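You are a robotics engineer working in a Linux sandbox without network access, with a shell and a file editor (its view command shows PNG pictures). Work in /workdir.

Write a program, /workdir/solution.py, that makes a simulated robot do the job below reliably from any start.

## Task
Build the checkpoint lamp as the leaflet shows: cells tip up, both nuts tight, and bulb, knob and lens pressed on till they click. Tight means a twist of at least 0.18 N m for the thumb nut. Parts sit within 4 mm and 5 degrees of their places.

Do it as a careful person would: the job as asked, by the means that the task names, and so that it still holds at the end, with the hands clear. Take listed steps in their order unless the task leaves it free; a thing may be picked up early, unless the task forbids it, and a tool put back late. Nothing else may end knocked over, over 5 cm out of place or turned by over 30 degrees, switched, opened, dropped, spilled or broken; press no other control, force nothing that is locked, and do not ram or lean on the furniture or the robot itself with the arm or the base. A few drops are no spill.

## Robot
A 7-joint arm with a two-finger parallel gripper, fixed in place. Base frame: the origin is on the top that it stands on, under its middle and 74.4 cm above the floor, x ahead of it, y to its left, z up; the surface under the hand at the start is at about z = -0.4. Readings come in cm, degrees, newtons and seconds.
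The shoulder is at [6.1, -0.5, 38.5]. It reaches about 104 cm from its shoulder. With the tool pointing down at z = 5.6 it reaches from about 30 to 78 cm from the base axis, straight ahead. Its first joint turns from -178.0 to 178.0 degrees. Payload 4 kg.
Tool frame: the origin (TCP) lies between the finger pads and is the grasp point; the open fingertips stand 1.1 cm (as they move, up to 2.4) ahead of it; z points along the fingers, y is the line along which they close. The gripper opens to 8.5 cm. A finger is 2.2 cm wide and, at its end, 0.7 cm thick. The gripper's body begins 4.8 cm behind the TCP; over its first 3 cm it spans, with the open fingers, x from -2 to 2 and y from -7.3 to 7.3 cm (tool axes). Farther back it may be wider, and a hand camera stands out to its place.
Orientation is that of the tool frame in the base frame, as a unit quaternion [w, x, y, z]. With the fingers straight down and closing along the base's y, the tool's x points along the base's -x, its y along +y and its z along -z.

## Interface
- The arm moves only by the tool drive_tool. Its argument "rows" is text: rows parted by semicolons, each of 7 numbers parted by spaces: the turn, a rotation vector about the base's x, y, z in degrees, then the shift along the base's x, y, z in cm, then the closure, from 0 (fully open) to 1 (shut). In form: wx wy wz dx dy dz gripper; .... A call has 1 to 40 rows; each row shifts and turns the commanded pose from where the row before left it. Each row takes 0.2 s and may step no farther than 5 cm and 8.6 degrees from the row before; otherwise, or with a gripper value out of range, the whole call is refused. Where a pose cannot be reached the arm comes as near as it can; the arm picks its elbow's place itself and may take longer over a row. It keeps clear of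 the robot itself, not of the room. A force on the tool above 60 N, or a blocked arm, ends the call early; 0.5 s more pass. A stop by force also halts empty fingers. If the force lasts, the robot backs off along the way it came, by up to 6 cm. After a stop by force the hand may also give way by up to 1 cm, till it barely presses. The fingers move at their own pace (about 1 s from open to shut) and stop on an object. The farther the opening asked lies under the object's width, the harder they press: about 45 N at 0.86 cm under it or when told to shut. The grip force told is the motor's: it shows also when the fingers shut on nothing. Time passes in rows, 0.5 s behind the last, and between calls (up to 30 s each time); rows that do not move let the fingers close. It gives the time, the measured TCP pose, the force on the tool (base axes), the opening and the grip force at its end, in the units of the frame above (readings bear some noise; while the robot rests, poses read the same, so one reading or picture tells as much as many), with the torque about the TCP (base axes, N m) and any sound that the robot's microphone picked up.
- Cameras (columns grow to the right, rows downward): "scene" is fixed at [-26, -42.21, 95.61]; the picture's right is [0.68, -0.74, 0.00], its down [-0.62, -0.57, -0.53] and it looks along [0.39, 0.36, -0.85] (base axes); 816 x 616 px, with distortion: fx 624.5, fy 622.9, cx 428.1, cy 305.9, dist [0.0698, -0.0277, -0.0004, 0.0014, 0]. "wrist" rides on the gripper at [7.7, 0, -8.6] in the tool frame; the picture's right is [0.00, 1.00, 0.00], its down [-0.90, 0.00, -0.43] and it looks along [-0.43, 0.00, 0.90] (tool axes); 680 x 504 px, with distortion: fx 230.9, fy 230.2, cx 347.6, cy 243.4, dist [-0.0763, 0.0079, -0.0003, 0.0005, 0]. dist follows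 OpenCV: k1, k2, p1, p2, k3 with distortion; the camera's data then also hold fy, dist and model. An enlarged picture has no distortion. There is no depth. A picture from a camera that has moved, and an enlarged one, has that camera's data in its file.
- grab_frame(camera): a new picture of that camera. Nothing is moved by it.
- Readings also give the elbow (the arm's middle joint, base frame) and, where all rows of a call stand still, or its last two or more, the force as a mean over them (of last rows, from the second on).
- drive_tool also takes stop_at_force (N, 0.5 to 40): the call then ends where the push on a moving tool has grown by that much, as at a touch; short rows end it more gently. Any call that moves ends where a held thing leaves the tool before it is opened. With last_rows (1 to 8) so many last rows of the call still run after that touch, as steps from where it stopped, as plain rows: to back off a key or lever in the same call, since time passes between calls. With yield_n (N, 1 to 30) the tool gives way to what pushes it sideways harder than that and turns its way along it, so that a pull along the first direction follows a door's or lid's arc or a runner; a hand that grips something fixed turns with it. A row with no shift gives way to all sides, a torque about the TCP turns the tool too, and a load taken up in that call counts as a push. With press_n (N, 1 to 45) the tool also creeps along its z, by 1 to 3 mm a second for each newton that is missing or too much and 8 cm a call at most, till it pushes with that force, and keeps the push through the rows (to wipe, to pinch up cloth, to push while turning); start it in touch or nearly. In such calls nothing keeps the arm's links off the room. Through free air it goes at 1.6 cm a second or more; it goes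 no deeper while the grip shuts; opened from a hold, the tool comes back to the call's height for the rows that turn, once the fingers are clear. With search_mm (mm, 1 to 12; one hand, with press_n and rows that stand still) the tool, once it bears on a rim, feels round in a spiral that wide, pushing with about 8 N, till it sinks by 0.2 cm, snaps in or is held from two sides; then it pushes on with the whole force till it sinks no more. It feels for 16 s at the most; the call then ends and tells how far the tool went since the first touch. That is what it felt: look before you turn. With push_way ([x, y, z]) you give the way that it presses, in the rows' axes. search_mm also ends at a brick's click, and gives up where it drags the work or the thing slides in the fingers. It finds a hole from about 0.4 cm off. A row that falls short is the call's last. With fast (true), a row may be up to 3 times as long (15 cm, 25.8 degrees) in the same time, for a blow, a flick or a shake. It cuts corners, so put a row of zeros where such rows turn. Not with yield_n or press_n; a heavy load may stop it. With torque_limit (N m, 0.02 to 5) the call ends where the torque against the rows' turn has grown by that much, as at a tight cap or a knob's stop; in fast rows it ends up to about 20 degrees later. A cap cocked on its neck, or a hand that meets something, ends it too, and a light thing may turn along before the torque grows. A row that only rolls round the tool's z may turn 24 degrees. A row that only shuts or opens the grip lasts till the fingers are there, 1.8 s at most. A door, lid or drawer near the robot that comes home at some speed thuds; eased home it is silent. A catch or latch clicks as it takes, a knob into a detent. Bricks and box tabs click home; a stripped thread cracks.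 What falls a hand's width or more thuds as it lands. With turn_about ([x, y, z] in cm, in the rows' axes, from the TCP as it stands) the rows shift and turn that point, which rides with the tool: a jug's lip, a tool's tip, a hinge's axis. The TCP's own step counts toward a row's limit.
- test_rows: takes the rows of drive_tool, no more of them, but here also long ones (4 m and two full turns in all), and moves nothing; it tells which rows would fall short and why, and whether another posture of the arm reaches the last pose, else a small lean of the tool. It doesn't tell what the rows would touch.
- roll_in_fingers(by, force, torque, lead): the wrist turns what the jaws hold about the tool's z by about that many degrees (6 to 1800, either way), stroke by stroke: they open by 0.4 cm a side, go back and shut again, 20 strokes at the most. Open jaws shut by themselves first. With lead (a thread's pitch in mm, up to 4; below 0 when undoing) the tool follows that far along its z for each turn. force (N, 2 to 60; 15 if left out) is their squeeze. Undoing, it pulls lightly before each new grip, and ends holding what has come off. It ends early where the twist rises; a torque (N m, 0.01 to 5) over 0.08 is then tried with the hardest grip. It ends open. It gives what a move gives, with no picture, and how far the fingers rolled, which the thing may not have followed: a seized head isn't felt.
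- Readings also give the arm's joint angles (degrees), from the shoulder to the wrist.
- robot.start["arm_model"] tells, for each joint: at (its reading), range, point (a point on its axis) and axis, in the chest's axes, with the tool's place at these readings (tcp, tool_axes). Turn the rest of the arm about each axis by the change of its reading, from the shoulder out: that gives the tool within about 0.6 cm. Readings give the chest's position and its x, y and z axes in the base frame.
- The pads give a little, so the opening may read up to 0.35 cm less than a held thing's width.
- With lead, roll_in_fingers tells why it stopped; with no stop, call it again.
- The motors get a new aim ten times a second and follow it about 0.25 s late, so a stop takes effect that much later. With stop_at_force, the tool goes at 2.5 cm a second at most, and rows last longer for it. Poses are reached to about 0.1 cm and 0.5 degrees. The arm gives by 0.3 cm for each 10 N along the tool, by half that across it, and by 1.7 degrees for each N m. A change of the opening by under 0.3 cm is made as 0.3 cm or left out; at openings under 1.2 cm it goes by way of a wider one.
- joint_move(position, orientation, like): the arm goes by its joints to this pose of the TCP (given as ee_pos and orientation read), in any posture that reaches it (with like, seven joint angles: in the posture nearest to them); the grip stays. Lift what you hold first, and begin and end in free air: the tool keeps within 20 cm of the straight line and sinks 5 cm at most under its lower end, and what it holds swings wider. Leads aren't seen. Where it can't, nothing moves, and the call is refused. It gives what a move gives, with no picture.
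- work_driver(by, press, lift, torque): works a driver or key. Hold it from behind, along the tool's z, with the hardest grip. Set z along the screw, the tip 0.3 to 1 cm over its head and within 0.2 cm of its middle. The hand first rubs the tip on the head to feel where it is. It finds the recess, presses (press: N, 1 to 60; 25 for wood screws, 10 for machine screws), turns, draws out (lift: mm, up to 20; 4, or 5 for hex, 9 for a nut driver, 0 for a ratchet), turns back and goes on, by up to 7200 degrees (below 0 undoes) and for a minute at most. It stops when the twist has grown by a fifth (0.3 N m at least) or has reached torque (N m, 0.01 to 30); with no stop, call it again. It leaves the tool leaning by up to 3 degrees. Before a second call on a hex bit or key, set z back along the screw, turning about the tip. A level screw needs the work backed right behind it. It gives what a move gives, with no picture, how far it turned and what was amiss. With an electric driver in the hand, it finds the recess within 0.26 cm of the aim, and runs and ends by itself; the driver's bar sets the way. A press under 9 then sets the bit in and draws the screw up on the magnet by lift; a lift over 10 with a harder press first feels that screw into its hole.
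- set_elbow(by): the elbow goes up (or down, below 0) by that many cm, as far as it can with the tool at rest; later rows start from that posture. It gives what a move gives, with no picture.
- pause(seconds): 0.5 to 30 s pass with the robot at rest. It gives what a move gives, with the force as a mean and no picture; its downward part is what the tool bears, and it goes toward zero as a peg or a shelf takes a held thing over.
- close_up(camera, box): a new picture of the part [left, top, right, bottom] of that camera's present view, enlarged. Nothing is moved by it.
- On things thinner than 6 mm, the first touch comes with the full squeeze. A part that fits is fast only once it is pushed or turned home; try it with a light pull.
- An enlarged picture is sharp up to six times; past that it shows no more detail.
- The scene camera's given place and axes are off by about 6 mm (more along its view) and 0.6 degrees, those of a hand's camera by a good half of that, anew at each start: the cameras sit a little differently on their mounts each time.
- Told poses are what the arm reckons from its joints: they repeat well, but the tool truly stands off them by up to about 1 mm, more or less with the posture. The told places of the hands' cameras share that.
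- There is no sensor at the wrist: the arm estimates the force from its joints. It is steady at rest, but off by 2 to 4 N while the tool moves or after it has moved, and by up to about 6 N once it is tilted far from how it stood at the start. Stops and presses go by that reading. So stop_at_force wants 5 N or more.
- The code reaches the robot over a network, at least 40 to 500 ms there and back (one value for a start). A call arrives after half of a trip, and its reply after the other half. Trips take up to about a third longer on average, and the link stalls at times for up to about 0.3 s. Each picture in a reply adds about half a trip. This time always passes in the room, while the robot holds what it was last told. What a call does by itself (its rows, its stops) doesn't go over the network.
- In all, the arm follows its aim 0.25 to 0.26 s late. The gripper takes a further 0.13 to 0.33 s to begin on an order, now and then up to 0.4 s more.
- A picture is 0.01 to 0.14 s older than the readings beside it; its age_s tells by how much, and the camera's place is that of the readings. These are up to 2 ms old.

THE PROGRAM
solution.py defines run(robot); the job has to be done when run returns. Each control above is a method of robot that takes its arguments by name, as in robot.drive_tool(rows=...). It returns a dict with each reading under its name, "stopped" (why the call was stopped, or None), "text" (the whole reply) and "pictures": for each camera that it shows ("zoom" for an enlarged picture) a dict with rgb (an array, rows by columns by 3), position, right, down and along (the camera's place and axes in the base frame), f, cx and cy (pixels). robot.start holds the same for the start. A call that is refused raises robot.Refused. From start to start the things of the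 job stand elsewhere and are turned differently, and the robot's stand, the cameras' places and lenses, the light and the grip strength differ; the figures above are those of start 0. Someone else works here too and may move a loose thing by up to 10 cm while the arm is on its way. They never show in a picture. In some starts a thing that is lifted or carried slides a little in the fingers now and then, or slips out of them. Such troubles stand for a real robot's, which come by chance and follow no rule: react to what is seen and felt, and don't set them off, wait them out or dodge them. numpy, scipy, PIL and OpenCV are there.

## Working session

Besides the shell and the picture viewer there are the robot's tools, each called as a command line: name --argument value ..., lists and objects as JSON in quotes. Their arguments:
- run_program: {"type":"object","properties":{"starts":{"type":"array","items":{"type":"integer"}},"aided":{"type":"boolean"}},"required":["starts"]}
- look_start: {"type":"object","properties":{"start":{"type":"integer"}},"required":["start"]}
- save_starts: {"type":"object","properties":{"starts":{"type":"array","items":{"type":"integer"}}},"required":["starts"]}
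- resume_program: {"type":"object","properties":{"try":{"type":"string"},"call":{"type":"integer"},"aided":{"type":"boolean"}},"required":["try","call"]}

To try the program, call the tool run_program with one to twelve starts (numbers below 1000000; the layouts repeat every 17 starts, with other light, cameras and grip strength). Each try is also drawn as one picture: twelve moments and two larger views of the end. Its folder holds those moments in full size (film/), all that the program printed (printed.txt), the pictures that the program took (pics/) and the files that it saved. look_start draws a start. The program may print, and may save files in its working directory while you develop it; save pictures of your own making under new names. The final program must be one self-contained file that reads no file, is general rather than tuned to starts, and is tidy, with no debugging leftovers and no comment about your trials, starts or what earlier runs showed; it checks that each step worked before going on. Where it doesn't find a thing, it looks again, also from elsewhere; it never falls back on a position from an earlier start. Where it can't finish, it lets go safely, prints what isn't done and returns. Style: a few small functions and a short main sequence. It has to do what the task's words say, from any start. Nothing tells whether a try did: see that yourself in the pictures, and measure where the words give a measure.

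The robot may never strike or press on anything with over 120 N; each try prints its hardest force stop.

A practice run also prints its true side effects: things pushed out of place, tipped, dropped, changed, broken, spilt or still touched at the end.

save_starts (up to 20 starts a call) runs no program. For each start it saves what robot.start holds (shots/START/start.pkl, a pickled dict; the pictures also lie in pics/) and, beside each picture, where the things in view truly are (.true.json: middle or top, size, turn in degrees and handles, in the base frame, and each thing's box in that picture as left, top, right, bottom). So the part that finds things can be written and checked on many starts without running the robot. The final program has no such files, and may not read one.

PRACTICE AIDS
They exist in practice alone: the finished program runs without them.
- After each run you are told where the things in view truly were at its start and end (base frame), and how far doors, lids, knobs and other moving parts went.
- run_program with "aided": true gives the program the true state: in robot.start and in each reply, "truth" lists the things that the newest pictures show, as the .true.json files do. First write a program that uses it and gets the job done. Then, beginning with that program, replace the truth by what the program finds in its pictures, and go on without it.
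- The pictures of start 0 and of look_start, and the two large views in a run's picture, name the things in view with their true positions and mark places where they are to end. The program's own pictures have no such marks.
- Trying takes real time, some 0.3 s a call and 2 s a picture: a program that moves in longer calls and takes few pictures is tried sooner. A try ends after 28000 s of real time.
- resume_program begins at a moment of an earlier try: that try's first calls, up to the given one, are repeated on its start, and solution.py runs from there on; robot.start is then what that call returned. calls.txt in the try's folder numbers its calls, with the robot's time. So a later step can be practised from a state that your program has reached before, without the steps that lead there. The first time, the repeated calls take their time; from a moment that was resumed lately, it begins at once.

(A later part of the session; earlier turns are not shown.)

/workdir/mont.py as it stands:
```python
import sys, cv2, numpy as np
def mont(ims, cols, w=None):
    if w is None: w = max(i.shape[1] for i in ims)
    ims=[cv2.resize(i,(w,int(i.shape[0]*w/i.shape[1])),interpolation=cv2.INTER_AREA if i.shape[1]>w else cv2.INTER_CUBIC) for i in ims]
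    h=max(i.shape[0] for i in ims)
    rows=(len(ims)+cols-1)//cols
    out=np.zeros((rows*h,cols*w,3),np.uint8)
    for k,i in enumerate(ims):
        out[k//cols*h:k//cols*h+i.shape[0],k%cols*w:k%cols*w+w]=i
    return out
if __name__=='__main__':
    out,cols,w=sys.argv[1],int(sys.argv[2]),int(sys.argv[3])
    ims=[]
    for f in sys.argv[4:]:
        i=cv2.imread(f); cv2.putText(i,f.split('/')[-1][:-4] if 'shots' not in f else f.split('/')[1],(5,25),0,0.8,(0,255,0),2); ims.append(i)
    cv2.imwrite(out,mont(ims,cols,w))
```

```bash
cd /workdir && cat src/hooks.py src/lay.py src/drops.py build.sh dev/lg.sh dev/ed.py dev/mock.py
```

```text
# ======== development hooks
import time as _t, pickle as _pk, traceback as _tb, os as _os
np.set_printoptions(precision=2, suppress=True, linewidth=200)
_LOG = open('log.txt', 'w'); _S = dict(n=0, t0=_t.time(), k=0, depth=0, clock=0)
def log(*a): print(f"[{_S['n']} {_S['clock']:.0f}s]", *a, file=_LOG, flush=True)
def _d(x):
    if isinstance(x, Part): return f"<{x.kind.name} {x.pose[:3,3]} z{x.pose[:3,2].round(3).tolist()} yaw{np.degrees(np.arctan2(x.pose[1,0],x.pose[0,0])):.1f} s{x.scale:.3f} sc{x.score:.2f}>"
    if isinstance(x, Plan): return 'none' if x.pick is None else f"<plan {x.cost:.1f}{' ENDS' * bool(x.part.kind.hold.cant) + ' RIM' * bool(x.part.kind.hold.offset)} {to_polar(x.pick).round().tolist()} {to_polar(x.put).round().tolist()}>"
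    if isinstance(x, Kind): return x.name
    if isinstance(x, np.ndarray) and x.shape == (4, 4): return f"{x[:3,3]}{to_polar(x)[3:].round(1).tolist()}"
    if isinstance(x, (np.ndarray, tuple, float, int, str, bool)): return str(x)[:90]
    return ''
def _wrap(name):
    f = globals()[name]
    def g(*a, **k):
        try: r = f(*a, **k)
        except Failed as e: log(name, 'FAILED', e); raise
        log(name, *[_d(x) for x in a if isinstance(x, Kind)], '->', _d(r)); return r
    globals()[name] = g
for _n in 'push_on_top find_loose locate cheapest pick cover_in_hand stud_offset aim insert unseen_spot calibrate better_place slide_base inspect sight_lamp recover'.split():
    if _n in globals(): _wrap(_n)
_vi = View.__init__
def _vinit(self, picture, mount): _vi(self, picture, mount); self.rgb = picture['rgb']; self.n = _S['n']
View.__init__ = _vinit
_fit = fit
def fit(views, part, free, *a, **k):
    r = _fit(views, part, free, *a, **k)
    if views[-1].f > 420 or len(free) > 3 or (len(views) == 1 and part.kind in (BASE, COVER) and views[0].n == _S['n']):
        log('  fit', _d(r), 'd', difference(part.pose, r.pose), ('mount %s' % difference(np.eye(4), views[0].mount)) if len(free) > 8 else '')
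        v = views[-1]; im = np.ascontiguousarray(np.uint8(v.rgb)[..., ::-1]); im[v.clear == 0] //= 2
        for p in r.pieces(): cv2.polylines(im, [np.int32(cv2.convexHull(np.float32(v.project(p.points))) * 16)], True, (0, 255, 0), 1, cv2.LINE_AA, 4)
        cv2.imwrite(f"fit{v.n:04d}_{part.kind.name.split()[-1]}.jpg", im)
    return r
_me = measure
def measure(views, part, *a):
    r = _me(views, part, *a)
    if len(views) == 1: log('  measure', part.kind.name, 'score %.2f' % r.score)
    return r
class _Robot:
    def __init__(s, r): s.r = r; s.start = r.start; s.Refused = r.Refused
    def __getattr__(s, name):
        def call(**k):
            
            try: r = getattr(s.r, name)(**k)
            except s.Refused as e: log('   . REFUSED', name, np.round(k.get('position', 0)), np.round(k.get('like', 0)), str(e)[:40]); raise
            _S['n'] += 1; _S['clock'] = r.get('clock', _S['clock'])
            if 'ee_pos' in r and name != 'close_up':
                std = ('clock', 'ee_pos', 'orientation', 'contact_f', 'ft_t', 'gripper_', 'joint', 'elbow', 'chest', 'mean force', 'truth')
                log('   .', name[:5], k['rows'].count(';') + 1 if 'rows' in k else '', *[f'{a[:6]}={b}' for a, b in k.items() if a in ('stop_at_force', 'press_n', 'search_mm', 'by', 'torque')], r['ee_pos'], 'F', r['contact_force'], 'Tz', r['ft_torque'][2], 'w', r['gripper_width'], 'q', [round(q) for q in r['joint angles']], ' / '.join(l[:170] for l in r['text'].split('\n') if not l.startswith(std)).replace('the force on the tool changed by as much as was asked; the commanded pose now lies on the row\'s line, as far along as the tool got', 'TOUCH'))
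            bn = _S.get('bench')
            if r.get('truth'): _S['truth'] = r['truth']
            if name == 'close_up' and r.get('truth') and bn and _S.get('kind') in bn.arm.lost: _pk.dump((r['truth'], bn.arm.pose, bn.arm.opening, {**r['pictures']['zoom'], 'rgb': cv2.imencode('.png', np.uint8(r['pictures']['zoom']['rgb']))[1]}), open(f"view{_S['n']:04d}.pkl", 'wb'))
            if name == 'close_up' and r.get('truth') and bn and bn.arm.held:
                m = bn.arm.load().middle(); t = min(r['truth'], key=lambda t: length(t['centre'] - m) if 'centre' in t else 99)
                log('  TRUE', t['name'], 'off', t['centre'] - m, 'tool', bn.arm.pose[:3, :3].T @ (t['centre'] - m), 'tilt', t.get('tilt'), 'yaw', t.get('yaw'), _d(bn.arm.load())[-30:])
            return r
        return call
_bi = Bench.__init__
def _binit(self, robot): _bi(self, robot); _S['bench'] = self
Bench.__init__ = _binit
def _map(tag):
    b = _S['bench']; r = b.relief(); im = np.uint8(np.clip(np.dstack([r.layers[3][0] * 6, r.sure * 12, ~b.table.bare * 160]), 0, 255))
    cv2.imwrite(f'map{_S["n"]:04d}_{tag}.png', im.transpose(1, 0, 2)[::-1, ::-1][100:560])
_inst = install
def install(bench, kind, *a):
    _S['kind'] = kind
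    _map(kind.name.split()[-1]); log('==== install', kind.name, 'real', round(_t.time() - _S['t0']), 'cpu', round(_t.process_time()))
    _pk.dump(dict(mount=bench.mount, scale=bench.scale, level=bench.table.level, warm=None, wooden=np.uint8(bench.table.wooden * 255), bare=np.packbits(bench.table.bare), lamp=[(p.kind.name, p.pose) for p in bench.lamp]), open(f"state{_S['n']:04d}.pkl", 'wb'))
    return _inst(bench, kind, *a)
STEPS = [(s[0], install if s[1] is _inst else s[1], *s[2:]) for s in STEPS]
_loc = locate
def locate(bench, kind):
    p = _loc(bench, kind); m = p.middle()
    t = min(_S.get('truth') or [{}], key=lambda t: length(t['centre'] - m) if 'centre' in t else 99)
    if t: log('  LOCATED', kind.name, 'tipped', p.tipped(), 'score %.2f' % p.score, 'true', t['name'], 'tilt', t.get('tilt'), 'off', t['centre'] - m)
    return p
import builtins as _b; _print = _b.print
def print(*a, **k):
    if 'file' not in k:
        log('PRINT', *a); a = (_S['n'], *a)
        if 'DROP' in a[1]: return
    _print(*a, **k)
_run = run
def run(robot):
    try: _run(_Robot(robot))
    except Exception: log(_tb.format_exc()); print(_tb.format_exc()[-300:])
    log('end real', round(_t.time() - _S['t0']), 'cpu', round(_t.process_time()))
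# ---- dev only: lay parts down before they are installed; press only with the fingertips
def _lay(bench, kind, tipped, how=None):
    _S['kind'] = kind
    part = locate(bench, kind); bench.arm.lost[kind] = part.middle()
    bench.table.bare |= bench.table.hidden(bench.views[-1], [part])
    relief = Relief(bench.table, bench.lamp + tall_neighbours(bench, part))
    plan = detour(bench, relief, how(part) if how else part, tipped)
    if plan.cost > 90: return print('no lay', kind.name)
    pick(bench, plan.part, plan.pick); set_down(bench, plan.put); look_again(bench); log('LAID', kind.name, tipped)
def _short(bench):
    arm = bench.arm; w, arm.held = arm.opening, None; arm.call('roll_in_fingers', by=700, force=15, torque=.3, lead=2.5); arm.open_to(w + FINGER_ROOM)
_press = Arm.press
Arm.press = lambda self, force, **k: _press(self, 6 if force == 20 else force, **k)
_s = STEPS
STEPS = [_s[0], _s[1], ('lay', _lay, CELL, 90), ('lay', _lay, CELL, 90, by_its_ends), _s[2], _s[6], ('lay', _lay, NUT, 90), (*_s[7][:-1], _short),
         ('lay', _lay, BULB, 90, by_its_ends), _s[10], ('lay', _lay, KNOB, 90), _s[11], ('lay', _lay, LENS, 90), ('lay', _lay, LENS, 141, lambda p: by_its_rim(p, 1)), _s[12]]
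def persist(bench, name, step, *arguments):
    for attempt in range(3):
        try:
            if attempt or bench.arm.held: recover(bench)
            step(bench, *arguments); return True
        except (Failed, bench.arm.robot.Refused) as failure: print(f'{name}: {failure}')
    print('GAVE UP', name); return name != 'cover'
# ---- dev only: let each kind fall once from a lift, shorten the rest
_fetch, _todo = fetch, {CELL: 2, COVER: 1, NUT: 2, RING: 1, BULB: 1, KNOB: 1, LENS: 1}
def fetch(bench, kind, spot):
    r = _fetch(bench, kind, spot)
    if _todo[kind] and _S.get('last') != (kind, spot):
        _todo[kind] -= 1; _S['last'] = (kind, spot); arm = bench.arm
        arm.go(within_reach(shift(z=8) @ arm.pose)); arm.closure = 1 - (arm.opening + 1.2) / FULL_OPENING
        arm.lost[kind], arm.held = arm.pose[:3, 3], None
        arm.drive([(0, 0, 0, 0, 0, 1.8)] * 4)
        raise Failed('DROP')
    return r
def _short(arm, goal):
    w, arm.held = arm.opening, None; arm.call('roll_in_fingers', by=200, force=15, torque=.3, lead=2.5); arm.open_to(w + FINGER_ROOM)
STEPS = [(*s[:-1], _short) if s[-1] is screw_tight else s for k, s in enumerate(STEPS) if k not in (3, 4)]
_persist = persist
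def persist(bench, name, *a):
    ok = _persist(bench, name, *a)
    if not ok: print('GAVE UP', name)
    return ok or name in ('cell', 'thumb nut', 'reflector ring', 'bulb', 'knob')
#!/bin/sh
# solution.py = clean source + development hooks + optional extra line
cat src/a.py src/b.py src/hooks.py > solution.py; [ -n "$1" ] && echo "$1" >> solution.py; python3 -m py_compile solution.py
#!/bin/bash
# lg.sh RUN START FROM TO [width]
awk -v a=$3 -v b=$4 '{n=substr($1,2)+0} n>=a&&n<=b' /workdir/runs/$1_start$2/log.txt | sed -E 's/ +/ /g; s/, /,/g; s/ z\[-?0.0,-?0.0,1.0\]//; s/ s0\.9[0-9]+//; s/ [0-9]+s\]/]/; s/ \. / /; s/out of reach,approached as far as the arm can/OOR/; s/stopped in row/STOP/' | cut -c1-${5:-200}
import re
def sub(s,old,new):
    assert s.count(old)==1,(s.count(old),old); return s.replace(old,new)
def func(s,name,new):
    new=new.strip('\n'); lines=s.split('\n')
    idx=[k for k,l in enumerate(lines) if re.match(rf'\s*(def|class) {name}[(:]',l)]; assert len(idx)==1,(name,idx)
    k=idx[0]; ind=len(lines[k])-len(lines[k].lstrip()); e=k+1
    while e<len(lines) and (not lines[e].strip() or len(lines[e])-len(lines[e].lstrip())>ind): e+=1
    if new:
        while not lines[e-1].strip(): e-=1
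    return '\n'.join(lines[:k]+(new.split('\n') if new else [])+lines[e:])
class F:
    def __init__(s,p): s.p='/workdir/src/'+p+'.py'; s.t=open(s.p).read()
    def sub(s,a,b): s.t=sub(s.t,a,b)
    def func(s,n,b): s.t=func(s.t,n,b)
    def save(s): open(s.p,'w').write(s.t)
import sys,glob,pickle,time,json
exec(open('/workdir/src/a.py').read()+open('/workdir/src/b.py').read())
np.set_printoptions(precision=2,suppress=True,linewidth=200)
KINDS={k.name:k for k in (BASE,COVER,CELL,NUT,RING,BULB,KNOB,LENS)}
class Mock:
    class Refused(Exception): pass
    def __init__(s): s.p=from_polar(0,30,30); s.start=s.r(); s.log=[]
    def r(s): return {'ee_pos':s.p[:3,3],'orientation':np.roll(Rotation.from_matrix(s.p[:3,:3]).as_quat(),1),'joint angles':posture(s.p[None])[0],'gripper_width':4,'text':'','stopped':None}
    def joint_move(s,position,orientation,like): s.p=shift(*position); s.p[:3,:3]=Rotation.from_quat(np.roll(orientation,-1)).as_matrix(); s.log.append(('J',to_polar(s.p).round(),np.round(like))); return s.r()
    def drive_tool(s,rows,**k):
        for r in rows.split(';'):
            v=list(map(float,r.split())); t=s.p[:3,3]+v[3:6]; s.p=turn(*v[:3])@s.p; s.p[:3,3]=t
        s.log.append(('D',to_polar(s.p).round())); return s.r()
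def bench_from(d,k=-1):
    st=pickle.load(open(sorted(glob.glob(f'/workdir/runs/{d}/state*.pkl'))[k],'rb')); b=Bench(Mock()); b.mount[:]=st['mount']; b.scale=st['scale']; t=b.table
    t.level=st['level']; t.wooden=st.get('wooden',np.full(t.shape,255))/255; t.bare=np.unpackbits(st['bare'])[:801*801].reshape(801,801)>0
    b.lamp=[Part(KINDS[n],p,b.scale) for n,p in st['lamp']]; b.home=b.lamp[0].pose; return b
def place(b,kind,x,y,tipped,yaw): p=resting(kind,b.scale,b.table.level,tipped,yaw); return replace(p,pose=shift(x,y)@p.pose)
def show(p): return f"{p.cost:.1f} {to_polar(p.pick).round()} {to_polar(p.put).round()}" if p.pick is not None else 'none'
```

```bash
cd /workdir && dev/lg.sh 022 225 470 505 260; echo ------; dev/lg.sh 022 232 405 440 260
```

```text
[470] joint [45.82,11.39,9.09] F [-1.5,0.1,-0.8] Tz 0.06 w 2.35 q [17,42,0,127,-30,-2,14] 
[471] joint [45.57,8.9,30.03] F [-0.7,0.4,-0.3] Tz 0.18 w 2.35 q [12,14,0,112,0,44,1] 
[473] LAID knob 90
[473] ==== install knob real 1222 cpu 266
[473] find_loose knob -> <knob [39.36 63.3 -0.65] yaw0.0 sc0.63>
[474] joint [35.75,26.7,30.01] F [-0.2,-0.3,-0.5] Tz 0.12 w 2.35 q [40,12,-2,115,1,41,-1] 
[475] joint [24.29,45.46,29.93] F [0.4,-0.4,-0.5] Tz 0.06 w 2.35 q [67,22,-1,102,1,43,-1] 
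[478] joint [35.67,56.21,29.98] F [-1.4,0.2,-0.6] Tz -0.04 w 2.35 q [62,36,0,80,0,45,0] 
[480] find_loose knob -> <knob [39.27 63.54 -0.65] yaw0.0 sc0.57>
[481] drive 1 [35.62,56.23,29.98] F [-1.6,-0.3,-0.9] Tz 0.01 w 8.53 q [62,36,0,80,0,45,0] 
[482] joint [38.43,59.01,21.76] F [-1.7,0.3,-0.6] Tz -0.08 w 8.53 q [62,52,1,61,-1,57,-23] 
[483] joint [41.48,61.7,13.54] F [-1.8,0.0,-0.4] Tz 0.08 w 8.53 q [60,73,2,28,-2,79,-47] 
[485] joint [38.8,63.1,13.49] F [-0.9,0.4,-0.7] Tz -0.06 w 8.53 q [62,73,-2,28,2,79,3] 
[486] joint [36.54,64.33,13.46] F [0.2,0.7,-0.5] Tz -0.06 w 8.53 q [64,74,-1,27,1,79,48] 
[487] fit <knob [39.31 63.47 -0.81] yaw0.0 sc0.83> d [ 0. 0. 0. -0.1 0.01 -0.16] 
[487] fit <knob [39.31 63.47 -0.81] yaw0.0 sc0.83> d [ 0. 0. 0. 0. -0. 0.] 
[487] fit <knob [38.47 63.45 -0.1 ] z[1.0,-0.001,0.0] yaw-0.0 sc0.40> d [-0. -0. -0.04 -0.21 -0.03 -0.29] 
[487] fit <knob [38.47 63.44 -0.1 ] z[1.0,0.005,0.0] yaw0.3 sc0.39> d [ 0. 0. 0.35 -0. -0.01 0. ] 
[487] fit <knob [38.47 63.32 -0.12] z[0.991,0.136,0.0] yaw7.8 sc0.33> d [ 0. -0. -7.17 -0.2 0.03 -0.3 ] 
[487] fit <knob [38.47 63.38 -0.12] z[0.997,0.075,0.0] yaw4.3 sc0.36> d [-0. -0. -3.54 -0.01 0.06 0. ] 
[487] fit <knob [38.52 63.1 -0.15] z[0.926,0.377,0.0] yaw22.1 sc0.31> d [ 0. 0. -7.87 -0.27 -0. -0.34] 
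[487] fit <knob [38.51 63.16 -0.15] z[0.947,0.322,0.0] yaw18.8 sc0.29> d [ 0. 0. -3.34 -0.01 0.07 0. ] 
[487] fit <knob [38.59 63. -0.21] z[0.846,0.533,0.0] yaw32.2 sc0.30> d [ -0. -0. -12.82 -0.3 0.07 -0.39] 
[487] fit <knob [38.6 62.99 -0.21] z[0.83,0.558,0.0] yaw33.9 sc0.30> d [ 0. 0. 1.71 0. -0.01 0. ] 
[487] fit <knob [38.65 62.95 -0.22] z[0.712,0.702,0.0] yaw44.6 sc0.26> d [ 0. 0. -15.39 -0.38 0.13 -0.4 ] 
[487] fit <knob [38.59 63. -0.22] z[0.832,0.554,0.0] yaw33.6 sc0.27> d [ 0. -0. -10.96 -0.06 0.05 0. ] 
[487] fit <knob [39.41 62.6 -0.33] z[-0.109,0.994,0.0] yaw96.2 sc0.30> d [-0. -0. 21.24 0.13 -0.12 -0.51] 
[487] fit <knob [39.46 62.61 -0.33] z[-0.166,0.986,0.0] yaw99.6 sc0.31> d [-0. 0. 3.33 0.05 0.01 0. ] 
[487] fit <knob [39.4 62.6 -0.32] z[-0.117,0.993,0.0] yaw96.7 sc0.30> d [ 0. 0. 6.71 -0.05 -0.03 -0.51] 
[487] fit <knob [39.44 62.61 -0.32] z[-0.116,0.993,0.0] yaw96.7 sc0.29> d [ 0. -0. -0.05 0.04 0.01 0. ] 
[487] fit <knob [39.53 62.63 -0.26] z[-0.255,0.967,0.0] yaw104.8 sc0.31> d [ 0. -0. -0.21 -0.15 -0.02 -0.44] 
[487] fit <knob [39.57 62.65 -0.26] z[-0.27,0.963,0.0] yaw105.7 sc0.33> d [ 0. -0. 0.89 0.05 0.02 0. ] 
[487] fit <knob [39.76 62.76 -0.22] z[-0.511,0.86,0.0] yaw120.7 sc0.36> d [-0. -0. 0.72 -0.08 0.02 -0.41] 
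[487] fit <knob [39.77 62.75 -0.22] z[-0.51,0.86,0.0] yaw120.7 sc0.36> d [ 0. 0. -0.05 0. -0.01 0. ] 
[487] fit <knob [39.8 62.79 -0.2 ] z[-0.566,0.824,0.0] yaw124.5 sc0.35> d [ 0. -0. -10.51 -0.21 -0.09 -0.39] 
[487] fit <knob [39.78 62.76 -0.2 ] z[-0.527,0.85,0.0] yaw121.8 sc0.35> d [-0. 0. -2.71 -0.03 -0.03 0. ] 
[487] fit <knob [39.97 63. -0.15] z[-0.863,0.505,0.0] yaw149.6 sc0.33> d [-0. 0. -0.35 -0.14 -0.03 -0.33] 
[487] fit <knob [39.97 63. -0.15] z[-0.853,0.521,0.0] yaw148.6 sc0.32> d [-0. -0. -1.06 -0. -0. 0. ] 
[487] fit <knob [40.08 63.31 -0.12] z[-0.988,0.155,0.0] yaw171.1 sc0.36> d [ 0. -0. 6.06 -0.13 0.09 -0.3 ] 
[487] fit <knob [40.09 63.34 -0.12] z[-0.993,0.118,0.0] yaw173.2 sc0.36> d [0. 0. 2.16 0.01 0.03 0. ] 
[487] fit <knob [40.09 63.44 -0.11] z[-1.0,0.01,0.0] yaw179.4 sc0.38> d [ 0. -0. -0.58 -0.16 -0.02 -0.29] 
[487] fit <knob [40.09 63.42 -0.11] z[-0.999,0.032,0.0] yaw178.2 sc0.39> d [-0. -0. -1.23 0. -0.02 0. ] 
[487] fit <knob [40.08 63.56 -0.14] z[-0.991,-0.13,0.0] yaw-172.5 sc0.36> d [ 0. -0. -7.51 -0.17 -0.14 -0.33] 
[487] fit <knob [40.08 63.48 -0.14] z[-0.999,-0.043,0.0] yaw-177.5 sc0.39> d [-0. 0. -5.03 0.01 -0.08 0. ] 
[487] fit <knob [39.97 63.92 -0.21] z[-0.888,-0.459,0.0] yaw-152.7 sc0.28> d [-0. -0. -2.66 -0.18 0.03 -0.39] 
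[487] fit <knob [40. 63.85 -0.21] z[-0.921,-0.39,0.0] yaw-157.1 sc0.28> d [ 0. -0. -4.4 0.03 -0.06 0. ] 
[487] fit <knob [39.96 63.94 -0.16] z[-0.865,-0.501,0.0] yaw-149.9 sc0.26> d [ 0. 0. -14.92 -0.03 -0.1 -0.34] 
[487] fit <knob [39.95 63.94 -0.16] z[-0.876,-0.482,0.0] yaw-151.2 sc0.28> d [ 0. 0. -1.28 -0. -0. 0. ] 
[487] fit <knob [39.87 64.18 0.1 ] z[-0.653,-0.757,0.0] yaw-130.8 sc0.29> d [ -0. 0. -10.77 0.04 -0.02 -0.09] 
[487] fit <knob [39.99 64.08 0.1 ] z[-0.784,-0.621,0.0] yaw-141.6 sc0.32> d [ -0. -0. -10.87 0.12 -0.1 0. ] 
[487] fit <knob [39.33 64.34 -0.08] z[0.05,-0.999,0.0] yaw-87.1 sc0.31> d [-0. 0. 17.86 -0.32 0.08 -0.27] 
[487] fit <knob [39.3 64.32 -0.08] z[0.121,-0.993,0.0] yaw-83.1 sc0.29> d [ 0. 0. 4.06 -0.03 -0.02 0. ] 
[487] fit <knob [39.27 64.29 -0.19] z[0.171,-0.985,0.0] yaw-80.2 sc0.30> d [-0. -0. 9.82 -0.19 0.02 -0.37] 
[487] fit <knob [39.31 64.29 -0.19] z[0.13,-0.991,0.0] yaw-82.5 sc0.30> d [-0. 0. -2.33 0.04 0.01 0. ] 
[487] fit <knob [39.16 64.26 -0.22] z[0.3,-0.954,0.0] yaw-72.5 sc0.32> d [-0. -0. 2.47 -0.11 0.08 -0.4 ] 
[487] fit <knob [39.07 64.22 -0.22] z[0.398,-0.917,0.0] yaw-66.5 sc0.32> d [-0. 0. 5.99 -0.1 -0.04 0. ] 
[487] fit <knob [38.9 64.14 -0.17] z[0.551,-0.834,0.0] yaw-56.5 sc0.35> d [ 0. -0. 3.46 -0.15 0.05 -0.36] 
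[487] fit <knob [38.87 64.12 -0.17] z[0.574,-0.819,0.0] yaw-55.0 sc0.35> d [-0. 0. 1.56 -0.03 -0.02 0. ] 
[487] fit <knob [38.81 64.09 -0.15] z[0.655,-0.756,0.0] yaw-49.1 sc0.34> d [-0. -0. -4.08 -0.08 0.11 -0.33] 
[487] fit <knob [38.83 64.1 -0.15] z[0.63,-0.777,0.0] yaw-51.0 sc0.34> d [ 0. -0. -1.9 0.02 0.01 0. ] 
[487] fit <knob [38.59 63.85 -0.14] z[0.855,-0.518,0.0] yaw-31.2 sc0.31> d [ 0. 0. -1.2 -0.14 0.04 -0.32] 
[487] fit <knob [38.6 63.85 -0.14] z[0.854,-0.52,0.0] yaw-31.3 sc0.31> d [ 0. 0. -0.12 0. -0. 0. ] 
[487] fit <knob [38.48 63.54 -0.11] z[0.992,-0.125,0.0] yaw-7.2 sc0.36> d [-0. -0. 7.82 -0.21 -0.1 -0.29] 
[487] fit <knob [38.48 63.45 -0.11] z[1.0,-0.006,0.0] yaw-0.4 sc0.40> d [ 0. 0. 6.81 0. -0.09 0. ] 
[487] fit <knob [39.3 63.47 0.62] z[0.0,0.0,-1.0] yaw180.0 sc0.58> d [ 0. 0. 0. -0.22 -0.01 -0.42] 
[487] fit <knob [39.3 63.47 0.62] z[0.0,0.0,-1.0] yaw180.0 sc0.58> d [ 0. 0. 0. -0. -0. 0.] 
[487] locate knob -> <knob [39.31 63.47 -0.81] yaw0.0 sc0.65>
[487] LOCATED knob tipped 0 score 0.65 true radio charger tilt 0 off [13.59 4.93 1.37]
[487] find_loose lens -> <lens [41.33 64.57 -0.65] yaw0.0 sc0.03>
[487] cheapest -> <plan 1.4 [62.0,72.0,2.0,-1.0,-5.0,-12.0] [-50.0,27.0,10.0,4.0,-4.0,45.0]>
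[487] cheapest -> <plan 8.8 [62.0,71.0,2.0,-2.0,-10.0,-12.0] [20.0,32.0,2.0,-1.0,-10.0,-5.0]>
[487] cheapest -> <plan 8.8 [62.0,71.0,2.0,-2.0,-10.0,-12.0] [20.0,32.0,2.0,-1.0,-10.0,-5.0]>
[488] drive 1 [36.55,64.33,13.43] F [0.2,0.7,-0.5] Tz -0.09 w 2.44 q [64,74,-1,27,1,79,48] 
[489] joint [37.71,63.88,13.4] F [-0.2,-0.1,-0.6] Tz 0.16 w 2.44 q [64,71,0,34,0,73,18] 
[490] joint [39.01,63.46,13.26] F [-1.0,0.4,-0.9] Tz 0.02 w 2.44 q [63,68,1,40,-1,67,-12] 
[491] drive 9 stop_a=10 [39.24,63.35,4.56] F [-0.3,0.8,-0.4] Tz 0.02 w 2.44 q [63,75,2,42,-1,58,-13] 
[492] fit <knob [39.31 63.48 -0.81] yaw0.0 sc0.93> d [0. 0. 0. 0.01 0.01 0. ] 
[492] measure knob score 0.77
[493] drive 5 stop_a=6 [39.24,63.46,3.74] F [-1.0,0.2,0.0] Tz 0.14 w 2.44 q [63,76,2,40,0,59,-12] 
[494] drive 7 stop_a=6 [39.25,63.37,2.39] F [0.1,1.0,-0.4] Tz 0.09 w 2.44 q [63,77,2,40,0,58,-12] 
[495] drive 2 stop_a=6 [39.27,63.39,2.05] F [-0.7,1.1,-0.4] Tz 0.09 w 2.44 q [63,78,2,40,0,58,-12] 
[496] drive 1 [39.25,63.39,2.05] F [0.8,-1.4,-0.3] Tz 0.77 w 1.65 q [63,78,2,40,0,58,-13] 
[496] pick -> 
[497] drive 6 [39.24,63.37,2.05] F [-3.1,-1.4,-0.8] Tz -0.51 w 1.65 q [63,77,1,41,0,56,-13] stops so far: 1 / STOP 6: the arm was blocked (hand on something outside); the commanded pose is now the measured one
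[497] sight_lamp FAILED the arm was stopped on its way
[497] aim FAILED the arm was stopped on its way
[497] PRINT knob: the arm was stopped on its way
[498] drive 3 [39.24,63.36,2.06] F [0.6,0.5,-0.8] Tz 0.98 w 1.65 q [63,77,1,41,0,56,-12] stops so far: 2 / STOP 3: the arm was blocked (hand on something outside); the commanded pose is now the measured one
[498] recover FAILED the arm was stopped on its way
[498] PRINT knob: the arm was stopped on its way
[499] drive 3 [39.23,63.35,2.07] F [0.9,-2.0,-0.4] Tz 0.82 w 1.65 q [63,77,0,42,1,56,-12] stops so far: 3 / STOP 3: the arm was blocked (hand on something outside); the commanded pose is now the measured one
[499] recover FAILED the arm was stopped on its way
[499] PRINT knob: the arm was stopped on its way
[499] PRINT GAVE UP knob
[500] drive 3 [39.22,63.34,2.08] F [-0.4,-2.2,-0.1] Tz 0.28 w 1.65 q [63,77,0,42,1,56,-12] stops so far: 4 / STOP 3: the arm was blocked (hand on something outside); the commanded pose is now the measured one
[500] recover FAILED the arm was stopped on its way
[500] PRINT lay: the arm was stopped on its way
[501] drive 3 [39.21,63.32,2.07] F [-0.3,0.6,0.0] Tz 1.1 w 1.65 q [63,77,0,42,1,55,-12] stops so far: 5 / STOP 3: the arm was blocked (hand on something outside); the commanded pose is now the measured one
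[501] recover FAILED the arm was stopped on its way
[501] PRINT lay: the arm was stopped on its way
[502] drive 3 [39.2,63.31,2.08] F [0.2,0.1,0.1] Tz 0.96 w 1.65 q [63,76,0,43,2,55,-12] stops so far: 6 / STOP 3: the arm was blocked (hand on something outside); the commanded pose is now the measured one
[502] recover FAILED the arm was stopped on its way
[502] PRINT lay: the arm was stopped on its way
[502] PRINT GAVE UP lay
[503] drive 3 [39.2,63.3,2.09] F [-0.3,-0.6,1.0] Tz 0.97 w 1.65 q [62,76,0,43,2,54,-12] stops so far: 7 / STOP 3: the arm was blocked (hand on something outside); the commanded pose is now the measured one
[503] recover FAILED the arm was stopped on its way
[503] PRINT lay: the arm was stopped on its way
[504] drive 3 [39.19,63.29,2.1] F [-1.9,2.9,0.8] Tz -0.63 w 1.65 q [62,76,-1,43,2,54,-12] stops so far: 8 / STOP 3: the arm was blocked (hand on something outside); the commanded pose is now the measured one
[504] recover FAILED the arm was stopped on its way
[504] PRINT lay: the arm was stopped on its way
[505] drive 3 [39.18,63.28,2.11] F [-0.5,0.1,1.2] Tz 0.53 w 1.65 q [62,76,-1,44,2,54,-12] stops so far: 9 / STOP 3: the arm was blocked (hand on something outside); the commanded pose is now the measured one
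[505] recover FAILED the arm was stopped on its way
[505] PRINT lay: the arm was stopped on its way
[505] PRINT GAVE UP lay
------
[405] LAID knob 90
[405] ==== install knob real 1086 cpu 221
[405] find_loose knob -> <knob [-0.68 87.76 0.68] z[0.458,-0.889,0.0] yaw-62.8 sc0.62>
[406] joint [24.35,45.5,30.0] F [0.2,0.5,0.1] Tz 0.11 w 2.37 q [67,22,-1,101,1,44,0] 
[409] joint [13.92,57.31,29.97] F [0.7,-2.6,0.3] Tz 0.06 w 2.37 q [81,31,-2,88,2,45,-1] 
[410] joint [1.06,67.84,29.93] F [1.1,0.5,-0.6] Tz -0.02 w 2.37 q [93,42,-2,68,2,50,-1] 
[412] find_loose knob -> <knob [-0.4 87.23 -0.14] yaw0.0 sc0.67>
[413] drive 1 [1.06,67.84,30.04] F [2.0,-0.4,0.2] Tz 0.07 w 8.52 q [93,42,-2,68,2,50,-1] 
[414] joint [2.07,69.44,22.21] F [0.6,0.9,2.0] Tz 0.1 w 8.52 q [93,55,0,54,0,61,-24] 
[415] joint [3.09,71.14,14.49] F [0.1,-0.6,0.0] Tz -0.01 w 8.52 q [93,73,2,27,-1,80,-48] 
[416] drive 1 stop_a=10 [3.1,71.16,13.91] F [1.2,-1.5,0.7] Tz -0.06 w 8.52 q [92,73,1,27,-2,80,-48] 
[418] joint [0.7,70.94,14.01] F [-0.1,-1.5,0.2] Tz -0.03 w 8.52 q [94,73,-2,28,2,79,3] 
[419] joint [-1.54,70.79,13.92] F [0.7,-1.1,0.7] Tz 0.0 w 8.52 q [96,73,-2,28,2,79,48] 
[420] fit <knob [-0.36 87.17 -0.2 ] yaw0.0 sc0.63> d [ 0. 0. 0. -0. 0.07 -0.06] 
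[420] fit <knob [-0.36 87.18 -0.2 ] yaw0.0 sc0.63> d [0. 0. 0. 0. 0. 0.] 
[420] fit <knob [-1.08 87.62 0.37] z[0.887,-0.462,0.0] yaw-27.5 sc0.36> d [ -0. -0. -27.5 -0.03 0.57 -0.31] 
[420] fit <knob [-1.03 87.69 0.37] z[0.785,-0.62,0.0] yaw-38.3 sc0.33> d [ 0. 0. -10.79 0.05 0.07 0. ] 
[420] fit <knob [-0.96 86.61 0.66] z[0.765,0.644,0.0] yaw40.1 sc0.30> d [ 0. 0. 25.12 0.05 -0.21 -0.02] 
[420] fit <knob [-0.88 86.53 0.66] z[0.617,0.787,0.0] yaw51.9 sc0.34> d [ 0. -0. 11.76 0.07 -0.07 0. ] 
[420] fit <knob [-0.94 86.52 0.73] z[0.658,0.753,0.0] yaw48.8 sc0.35> d [ 0. 0. 18.82 -0.02 -0.12 0.06] 
[420] fit <knob [-0.85 86.46 0.73] z[0.56,0.829,0.0] yaw56.0 sc0.37> d [-0. 0. 7.16 0.08 -0.07 0. ] 
[420] fit <knob [-0.87 86.44 0.78] z[0.56,0.829,0.0] yaw56.0 sc0.37> d [ 0. 0. 10.96 -0.06 -0.01 0.1 ] 
[420] fit <knob [-0.87 86.43 0.78] z[0.555,0.832,0.0] yaw56.3 sc0.37> d [-0. 0. 0.35 0. -0. 0. ] 
[420] fit <knob [-0.87 86.42 0.8 ] z[0.548,0.837,0.0] yaw56.8 sc0.37> d [ 0. 0. -3.21 -0.24 0.07 0.12] 
[420] fit <knob [-0.87 86.42 0.8 ] z[0.546,0.838,0.0] yaw56.9 sc0.37> d [ 0. -0. 0.14 0. -0. 0. ] 
[420] fit <knob [-0.85 86.36 0.85] z[0.502,0.865,0.0] yaw59.8 sc0.38> d [ 0. 0. -15.16 -0.36 0.08 0.17] 
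[420] fit <knob [-0.87 86.37 0.85] z[0.525,0.851,0.0] yaw58.3 sc0.39> d [-0. -0. -1.53 -0.02 0.01 0. ] 
[420] fit <knob [-0.39 86.19 0.88] z[0.059,0.998,0.0] yaw86.6 sc0.33> d [-0. -0. -3.41 -0.08 -0.12 0.2 ] 
[420] fit <knob [-0.47 86.2 0.88] z[0.129,0.992,0.0] yaw82.6 sc0.29> d [ 0. 0. -3.99 -0.09 0.01 0. ] 
[420] fit <knob [ 0.09 86.49 0.59] z[-0.568,0.823,0.0] yaw124.6 sc0.38> d [ 0. -0. 19.58 0.23 0.21 -0.09] 
[420] fit <knob [ 0.17 86.54 0.59] z[-0.66,0.751,0.0] yaw131.3 sc0.40> d [-0. 0. 6.73 0.08 0.05 0. ] 
[420] fit <knob [ 0.17 86.54 0.6 ] z[-0.659,0.752,0.0] yaw131.2 sc0.40> d [-0. -0. 11.22 0.07 0.12 -0.08] 
[420] fit <knob [ 0.17 86.55 0.6 ] z[-0.668,0.744,0.0] yaw131.9 sc0.38> d [-0. 0. 0.69 0. 0.01 0. ] 
[420] fit <knob [ 0.18 86.55 0.6 ] z[-0.676,0.737,0.0] yaw132.5 sc0.38> d [-0. -0. -2.46 -0.08 -0.02 -0.07] 
[420] fit <knob [ 0.18 86.54 0.6 ] z[-0.671,0.742,0.0] yaw132.1 sc0.38> d [-0. -0. -0.42 -0. -0. 0. ] 
[420] fit <knob [ 0.25 86.62 0.6 ] z[-0.744,0.669,0.0] yaw138.0 sc0.38> d [ -0. 0. -11.96 -0.16 -0.1 -0.08] 
[420] fit <knob [ 0.2 86.57 0.6 ] z[-0.7,0.714,0.0] yaw134.4 sc0.36> d [ 0. -0. -3.63 -0.05 -0.05 0. ] 
[420] fit <knob [ 0.32 86.71 0.59] z[-0.806,0.592,0.0] yaw143.7 sc0.37> d [ 0. 0. -21.28 -0.14 -0.18 -0.09] 
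[420] fit <knob [ 0.25 86.63 0.59] z[-0.743,0.669,0.0] yaw138.0 sc0.38> d [-0. -0. -5.7 -0.07 -0.08 0. ] 
[420] fit <knob [ 0.41 87.05 0.49] z[-0.973,0.23,0.0] yaw166.7 sc0.30> d [ 0. 0. -13.31 -0.09 0.06 -0.19] 
[420] fit <knob [ 0.36 86.87 0.49] z[-0.866,0.5,0.0] yaw150.0 sc0.34> d [ 0. -0. -16.68 -0.05 -0.19 0. ] 
[420] fit <knob [ 0.33 87.64 0.47] z[-0.804,-0.595,0.0] yaw-143.5 sc0.40> d [-0. 0. 21.49 -0.16 0.43 -0.2 ] 
[420] fit <knob [ 0.2 87.77 0.47] z[-0.701,-0.713,0.0] yaw-134.5 sc0.33> d [-0. 0. 8.96 -0.14 0.13 0. ] 
[420] fit <knob [ 0.18 87.7 0.59] z[-0.704,-0.71,0.0] yaw-134.7 sc0.35> d [ 0. 0. 15.26 -0.24 0.27 -0.08] 
[420] fit <knob [ 0.1 87.75 0.59] z[-0.626,-0.78,0.0] yaw-128.8 sc0.34> d [ 0. 0. 5.97 -0.08 0.06 0. ] 
[420] fit <knob [ 0.14 87.72 0.61] z[-0.656,-0.754,0.0] yaw-131.0 sc0.35> d [ 0. 0. 3.98 -0.15 0.14 -0.07] 
[420] fit <knob [ 0.03 87.79 0.61] z[-0.55,-0.835,0.0] yaw-123.4 sc0.39> d [-0. 0. 7.66 -0.11 0.07 0. ] 
[420] fit <knob [ 0. 87.77 0.67] z[-0.538,-0.843,0.0] yaw-122.6 sc0.44> d [ 0. 0. -2.56 -0.08 0.08 -0. ] 
[420] fit <knob [ 0. 87.77 0.67] z[-0.538,-0.843,0.0] yaw-122.5 sc0.45> d [ 0. 0. 0.01 -0. -0. 0. ] 
[420] fit <knob [ 0.04 87.84 0.55] z[-0.524,-0.852,0.0] yaw-121.6 sc0.43> d [ 0. -0. -16.57 0.13 0.06 -0.13] 
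[420] fit <knob [ 0.04 87.84 0.55] z[-0.527,-0.85,0.0] yaw-121.8 sc0.43> d [ 0. -0. -0.23 0. -0. 0. ] 
[420] fit <knob [-0.06 87.96 0.42] z[-0.316,-0.949,0.0] yaw-108.4 sc0.33> d [ -0. -0. -18.4 0.26 0.15 -0.25] 
[420] fit <knob [ 0.08 87.91 0.42] z[-0.522,-0.853,0.0] yaw-121.5 sc0.41> d [ 0. 0. -13.08 0.14 -0.05 0. ] 
[420] fit <knob [-0.9 87.89 0.28] z[0.579,-0.815,0.0] yaw-54.6 sc0.36> d [ 0. 0. 20.39 -0.4 0.13 -0.4 ] 
[420] fit <knob [-0.97 87.83 0.28] z[0.66,-0.751,0.0] yaw-48.7 sc0.35> d [-0. 0. 5.9 -0.07 -0.05 0. ] 
[420] fit <knob [-0.91 87.8 0.39] z[0.643,-0.766,0.0] yaw-50.0 sc0.36> d [-0. -0. 10.02 -0.23 0.08 -0.29] 
[420] fit <knob [-0.92 87.79 0.39] z[0.661,-0.751,0.0] yaw-48.6 sc0.36> d [-0. -0. 1.33 -0.02 -0.01 0. ] 
[420] fit <knob [-0.96 87.79 0.35] z[0.686,-0.727,0.0] yaw-46.7 sc0.37> d [ 0. 0. -1.65 -0.12 0.21 -0.33] 
[420] fit <knob [-0.95 87.8 0.35] z[0.674,-0.738,0.0] yaw-47.6 sc0.37> d [-0. 0. -0.94 0.01 0.01 0. ] 
[420] fit <knob [-1. 87.7 0.41] z[0.758,-0.652,0.0] yaw-40.7 sc0.34> d [ 0. -0. -10.71 -0.07 0.25 -0.27] 
[420] fit <knob [-0.95 87.75 0.41] z[0.704,-0.71,0.0] yaw-45.2 sc0.36> d [-0. -0. -4.51 0.04 0.05 0. ] 
[420] fit <knob [-1.01 87.64 0.45] z[0.797,-0.604,0.0] yaw-37.1 sc0.37> d [ -0. -0. -22.13 -0.03 0.35 -0.23] 
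[420] fit <knob [-0.94 87.72 0.45] z[0.718,-0.696,0.0] yaw-44.1 sc0.36> d [-0. -0. -6.98 0.07 0.08 0. ] 
[420] fit <knob [-0.36 87.17 1.24] z[0.0,0.0,-1.0] yaw180.0 sc0.43> d [ 0. 0. 0. -0.14 0.21 -0.28] 
[420] fit <knob [-0.36 87.17 1.24] z[0.0,0.0,-1.0] yaw180.0 sc0.44> d [0. 0. 0. 0. 0. 0.] 
[420] locate knob -> <knob [-0.36 87.18 -0.2 ] yaw0.0 sc0.53>
[420] LOCATED knob tipped 0 score 0.53 true aerial block tilt 0 off [ 8.16 -21.88 0.47]
[420] find_loose lens -> <lens [ 1.38 88.55 -0.14] yaw0.0 sc0.04>
[420] cheapest -> <plan 4.7 [94.0,87.0,3.0,-9.0,-34.0,-14.0] [23.0,36.0,11.0,22.0,-27.0,39.0]>
[420] cheapest -> <plan 12.4 [94.0,87.0,3.0,-9.0,-34.0,-14.0] [60.0,46.0,3.0,-18.0,-30.0,-30.0]>
[420] cheapest -> <plan 12.4 [94.0,87.0,3.0,-9.0,-34.0,-14.0] [60.0,46.0,3.0,-18.0,-30.0,-30.0]>
[421] drive 1 [-1.53,70.79,13.91] F [0.7,-1.2,0.8] Tz 0.0 w 2.37 q [96,73,-2,28,2,79,48] 
[422] joint [-1.9,76.15,13.79] F [-0.1,-1.6,0.8] Tz 0.08 w 2.37 q [96,74,2,28,-2,69,17] 
[423] joint [-2.34,81.59,13.67] F [-2.0,-1.0,0.4] Tz -0.12 w 2.37 q [96,75,0,27,0,58,-16] 
[424] joint [-0.51,86.44,11.27] F [-0.8,-1.5,0.3] Tz -0.09 w 2.37 q [98,76,0,38,18,34,-30] 
[425] drive 7 stop_a=10 [-0.49,86.34,5.22] F [-0.8,-0.2,0.3] Tz 0.04 w 2.37 q [98,81,1,36,18,30,-31] 
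[426] fit <knob [-0.35 87.19 -0.2 ] yaw0.0 sc0.83> d [0. 0. 0. 0.01 0.01 0. ] 
[426] measure knob score 0.72
[427] drive 4 stop_a=6 [-0.48,86.34,4.33] F [-0.5,0.0,2.1] Tz 0.1 w 2.37 q [98,82,1,35,18,30,-32] 
[428] drive 8 stop_a=6 [-0.48,86.38,2.9] F [1.0,-2.0,1.1] Tz 0.21 w 2.37 q [98,84,2,34,18,30,-32] 
[429] drive 2 stop_a=6 [-0.5,86.43,2.65] F [-0.2,-1.5,0.3] Tz 0.01 w 2.37 q [98,84,2,34,18,29,-32] 
[430] drive 1 [-0.5,86.44,2.68] F [1.1,-1.6,0.3] Tz 0.7 w 1.64 q [98,84,2,34,18,29,-32] 
[430] pick -> 
[431] drive 6 [-0.5,86.43,2.67] F [1.0,0.2,0.6] Tz 0.74 w 1.64 q [98,84,2,34,18,29,-31] stops so far: 1,the hardest at 68 N / STOP 4: the force on the tool passed its limit at 68 N (the readings are from after the stop); the commanded pose is now the measured 
[431] sight_lamp FAILED the arm was stopped on its way
[431] aim FAILED the arm was stopped on its way
[431] PRINT knob: the arm was stopped on its way
[432] drive 2 [-0.49,86.42,2.68] F [0.0,0.4,1.1] Tz -0.63 w 1.64 q [98,84,1,34,18,29,-30] stops so far: 2,the hardest at 68 N / STOP 2: the force on the tool passed its limit at 61 N (the readings are from after the stop); the commanded pose is now the measure
[432] recover FAILED the arm was stopped on its way
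[432] PRINT knob: the arm was stopped on its way
[433] drive 2 [-0.49,86.41,2.69] F [-1.3,-0.1,1.3] Tz 0.78 w 1.64 q [98,84,1,34,18,29,-29] stops so far: 3,the hardest at 68 N / STOP 2: the arm was blocked (hand on something outside); the commanded pose is now the measured one
[433] recover FAILED the arm was stopped on its way
[433] PRINT knob: the arm was stopped on its way
[433] PRINT GAVE UP knob
[434] drive 2 [-0.48,86.41,2.69] F [-0.2,-0.7,1.5] Tz -0.61 w 1.64 q [98,84,1,34,17,30,-28] stops so far: 4,the hardest at 68 N / STOP 2: the arm was blocked (hand on something outside); the commanded pose is now the measured one
[434] recover FAILED the arm was stopped on its way
[434] PRINT lay: the arm was stopped on its way
[435] drive 2 [-0.48,86.4,2.7] F [0.7,-1.1,1.6] Tz 0.81 w 1.64 q [97,84,0,34,17,30,-28] stops so far: 5,the hardest at 68 N / STOP 2: the arm was blocked (hand on something outside); the commanded pose is now the measured one
[435] recover FAILED the arm was stopped on its way
[435] PRINT lay: the arm was stopped on its way
[436] drive 2 [-0.49,86.39,2.68] F [0.3,-1.2,1.5] Tz 0.77 w 1.64 q [97,84,0,33,17,30,-27] stops so far: 6,the hardest at 68 N / STOP 2: the arm was blocked (hand on something outside); the commanded pose is now the measured one
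[436] recover FAILED the arm was stopped on its way
[436] PRINT lay: the arm was stopped on its way
[436] PRINT GAVE UP lay
[437] drive 2 [-0.48,86.38,2.69] F [-1.6,-0.6,1.2] Tz 0.84 w 1.64 q [97,84,0,33,17,31,-26] stops so far: 7,the hardest at 68 N / STOP 2: the arm was blocked (hand on something outside); the commanded pose is now the measured one
[437] recover FAILED the arm was stopped on its way
[437] PRINT lay: the arm was stopped on its way
[438] drive 2 [-0.48,86.38,2.69] F [0.0,-2.0,1.8] Tz 0.72 w 1.64 q [97,84,-1,33,16,31,-25] stops so far: 8,the hardest at 68 N / STOP 2: the arm was blocked (hand on something outside); the commanded pose is now the measured one
[438] recover FAILED the arm was stopped on its way
[438] PRINT lay: the arm was stopped on its way
[439] drive 2 [-0.47,86.37,2.7] F [0.1,-1.9,1.9] Tz 0.71 w 1.64 q [97,84,-1,33,16,31,-24] stops so far: 9,the hardest at 68 N / STOP 2: the arm was blocked (hand on something outside); the commanded pose is now the measured one
[439] recover FAILED the arm was stopped on its way
[439] PRINT lay: the arm was stopped on its way
[439] PRINT GAVE UP lay
[440] drive 2 [-0.46,86.37,2.71] F [-2.2,-0.7,1.7] Tz -0.42 w 1.64 q [96,84,-2,32,16,31,-23] stops so far: 10,the hardest at 68 N / STOP 2: the arm was blocked (hand on something outside); the commanded pose is now the measured one
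[440] recover FAILED the arm was stopped on its way
[440] PRINT lens: the arm was stopped on its way
```

```bash
cd /workdir && ls runs/022_start225/pics | sed -n 1,5p; ls runs/022_start225/pics | tail -20; ls runs/022_start225/ | grep -v view | tail -20; ls runs/022_start232/pics | tail -12; grep -n "knob" runs/022_start225/log.txt | grep -E "LOCATED|locate|LAID|cheapest" | head; grep -n "knob" runs/022_start232/log.txt | grep -E "LOCATED|locate|LAID" | head
```

```text
000_scene.json
000_scene.png
000_wrist.json
000_wrist.png
005_zoom.json
504_zoom.json
504_zoom.png
523_zoom.json
523_zoom.png
524_zoom.json
524_zoom.png
528_zoom.json
528_zoom.png
529_zoom.json
529_zoom.png
531_zoom.json
531_zoom.png
532_zoom.json
532_zoom.png
536_zoom.json
536_zoom.png
539_zoom.json
539_zoom.png
544_zoom.json
544_zoom.png
fit0487_knob.jpg
fit0492_knob.jpg
log.txt
map0114_cell.png
map0146_cover.png
map0195_cover.png
map0215_cover.png
map0279_nut.png
map0393_bulb.png
map0473_knob.png
pics
printed.txt
solution.py
state0114.pkl
state0146.pkl
state0195.pkl
state0215.pkl
state0279.pkl
state0393.pkl
state0473.pkl
458_zoom.json
458_zoom.png
461_zoom.json
461_zoom.png
462_zoom.json
462_zoom.png
467_zoom.json
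467_zoom.png
470_zoom.json
470_zoom.png
476_zoom.json
476_zoom.png
729:[447 1037s] locate knob -> <knob [51.31  8.   -0.65] z[0.0, 0.0, 1.0] yaw0.0 s0.991 sc0.64>
730:[447 1037s]   LOCATED knob tipped 0 score 0.64 true switch knob tilt 0 off [-0.11 -0.1  -0.09]
759:[473 1091s] LAID knob 90
823:[487 1130s] locate knob -> <knob [39.31 63.47 -0.81] z[0.0, 0.0, 1.0] yaw0.0 s0.991 sc0.65>
824:[487 1130s]   LOCATED knob tipped 0 score 0.65 true radio charger tilt 0 off [13.59  4.93  1.37]
653:[382 878s] locate knob -> <knob [16.31 31.65 -0.14] z[0.0, 0.0, 1.0] yaw0.0 s0.972 sc0.45>
654:[382 878s]   LOCATED knob tipped 0 score 0.45 true switch knob tilt 0 off [-0.01 -0.05 -0.09]
680:[405 924s] LAID knob 90
745:[420 959s] locate knob -> <knob [-0.36 87.18 -0.2 ] z[0.0, 0.0, 1.0] yaw0.0 s0.972 sc0.53>
746:[420 959s]   LOCATED knob tipped 0 score 0.53 true aerial block tilt 0 off [  8.16 -21.88   0.47]
```

```bash
cd /workdir && python3 mont.py m.png 3 660 runs/022_start225/pics/531_zoom.png runs/022_start225/pics/536_zoom.png runs/022_start225/pics/544_zoom.png runs/022_start232/pics/461_zoom.png runs/022_start232/pics/467_zoom.png runs/022_start232/pics/476_zoom.png
```

```text
(no output)
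```

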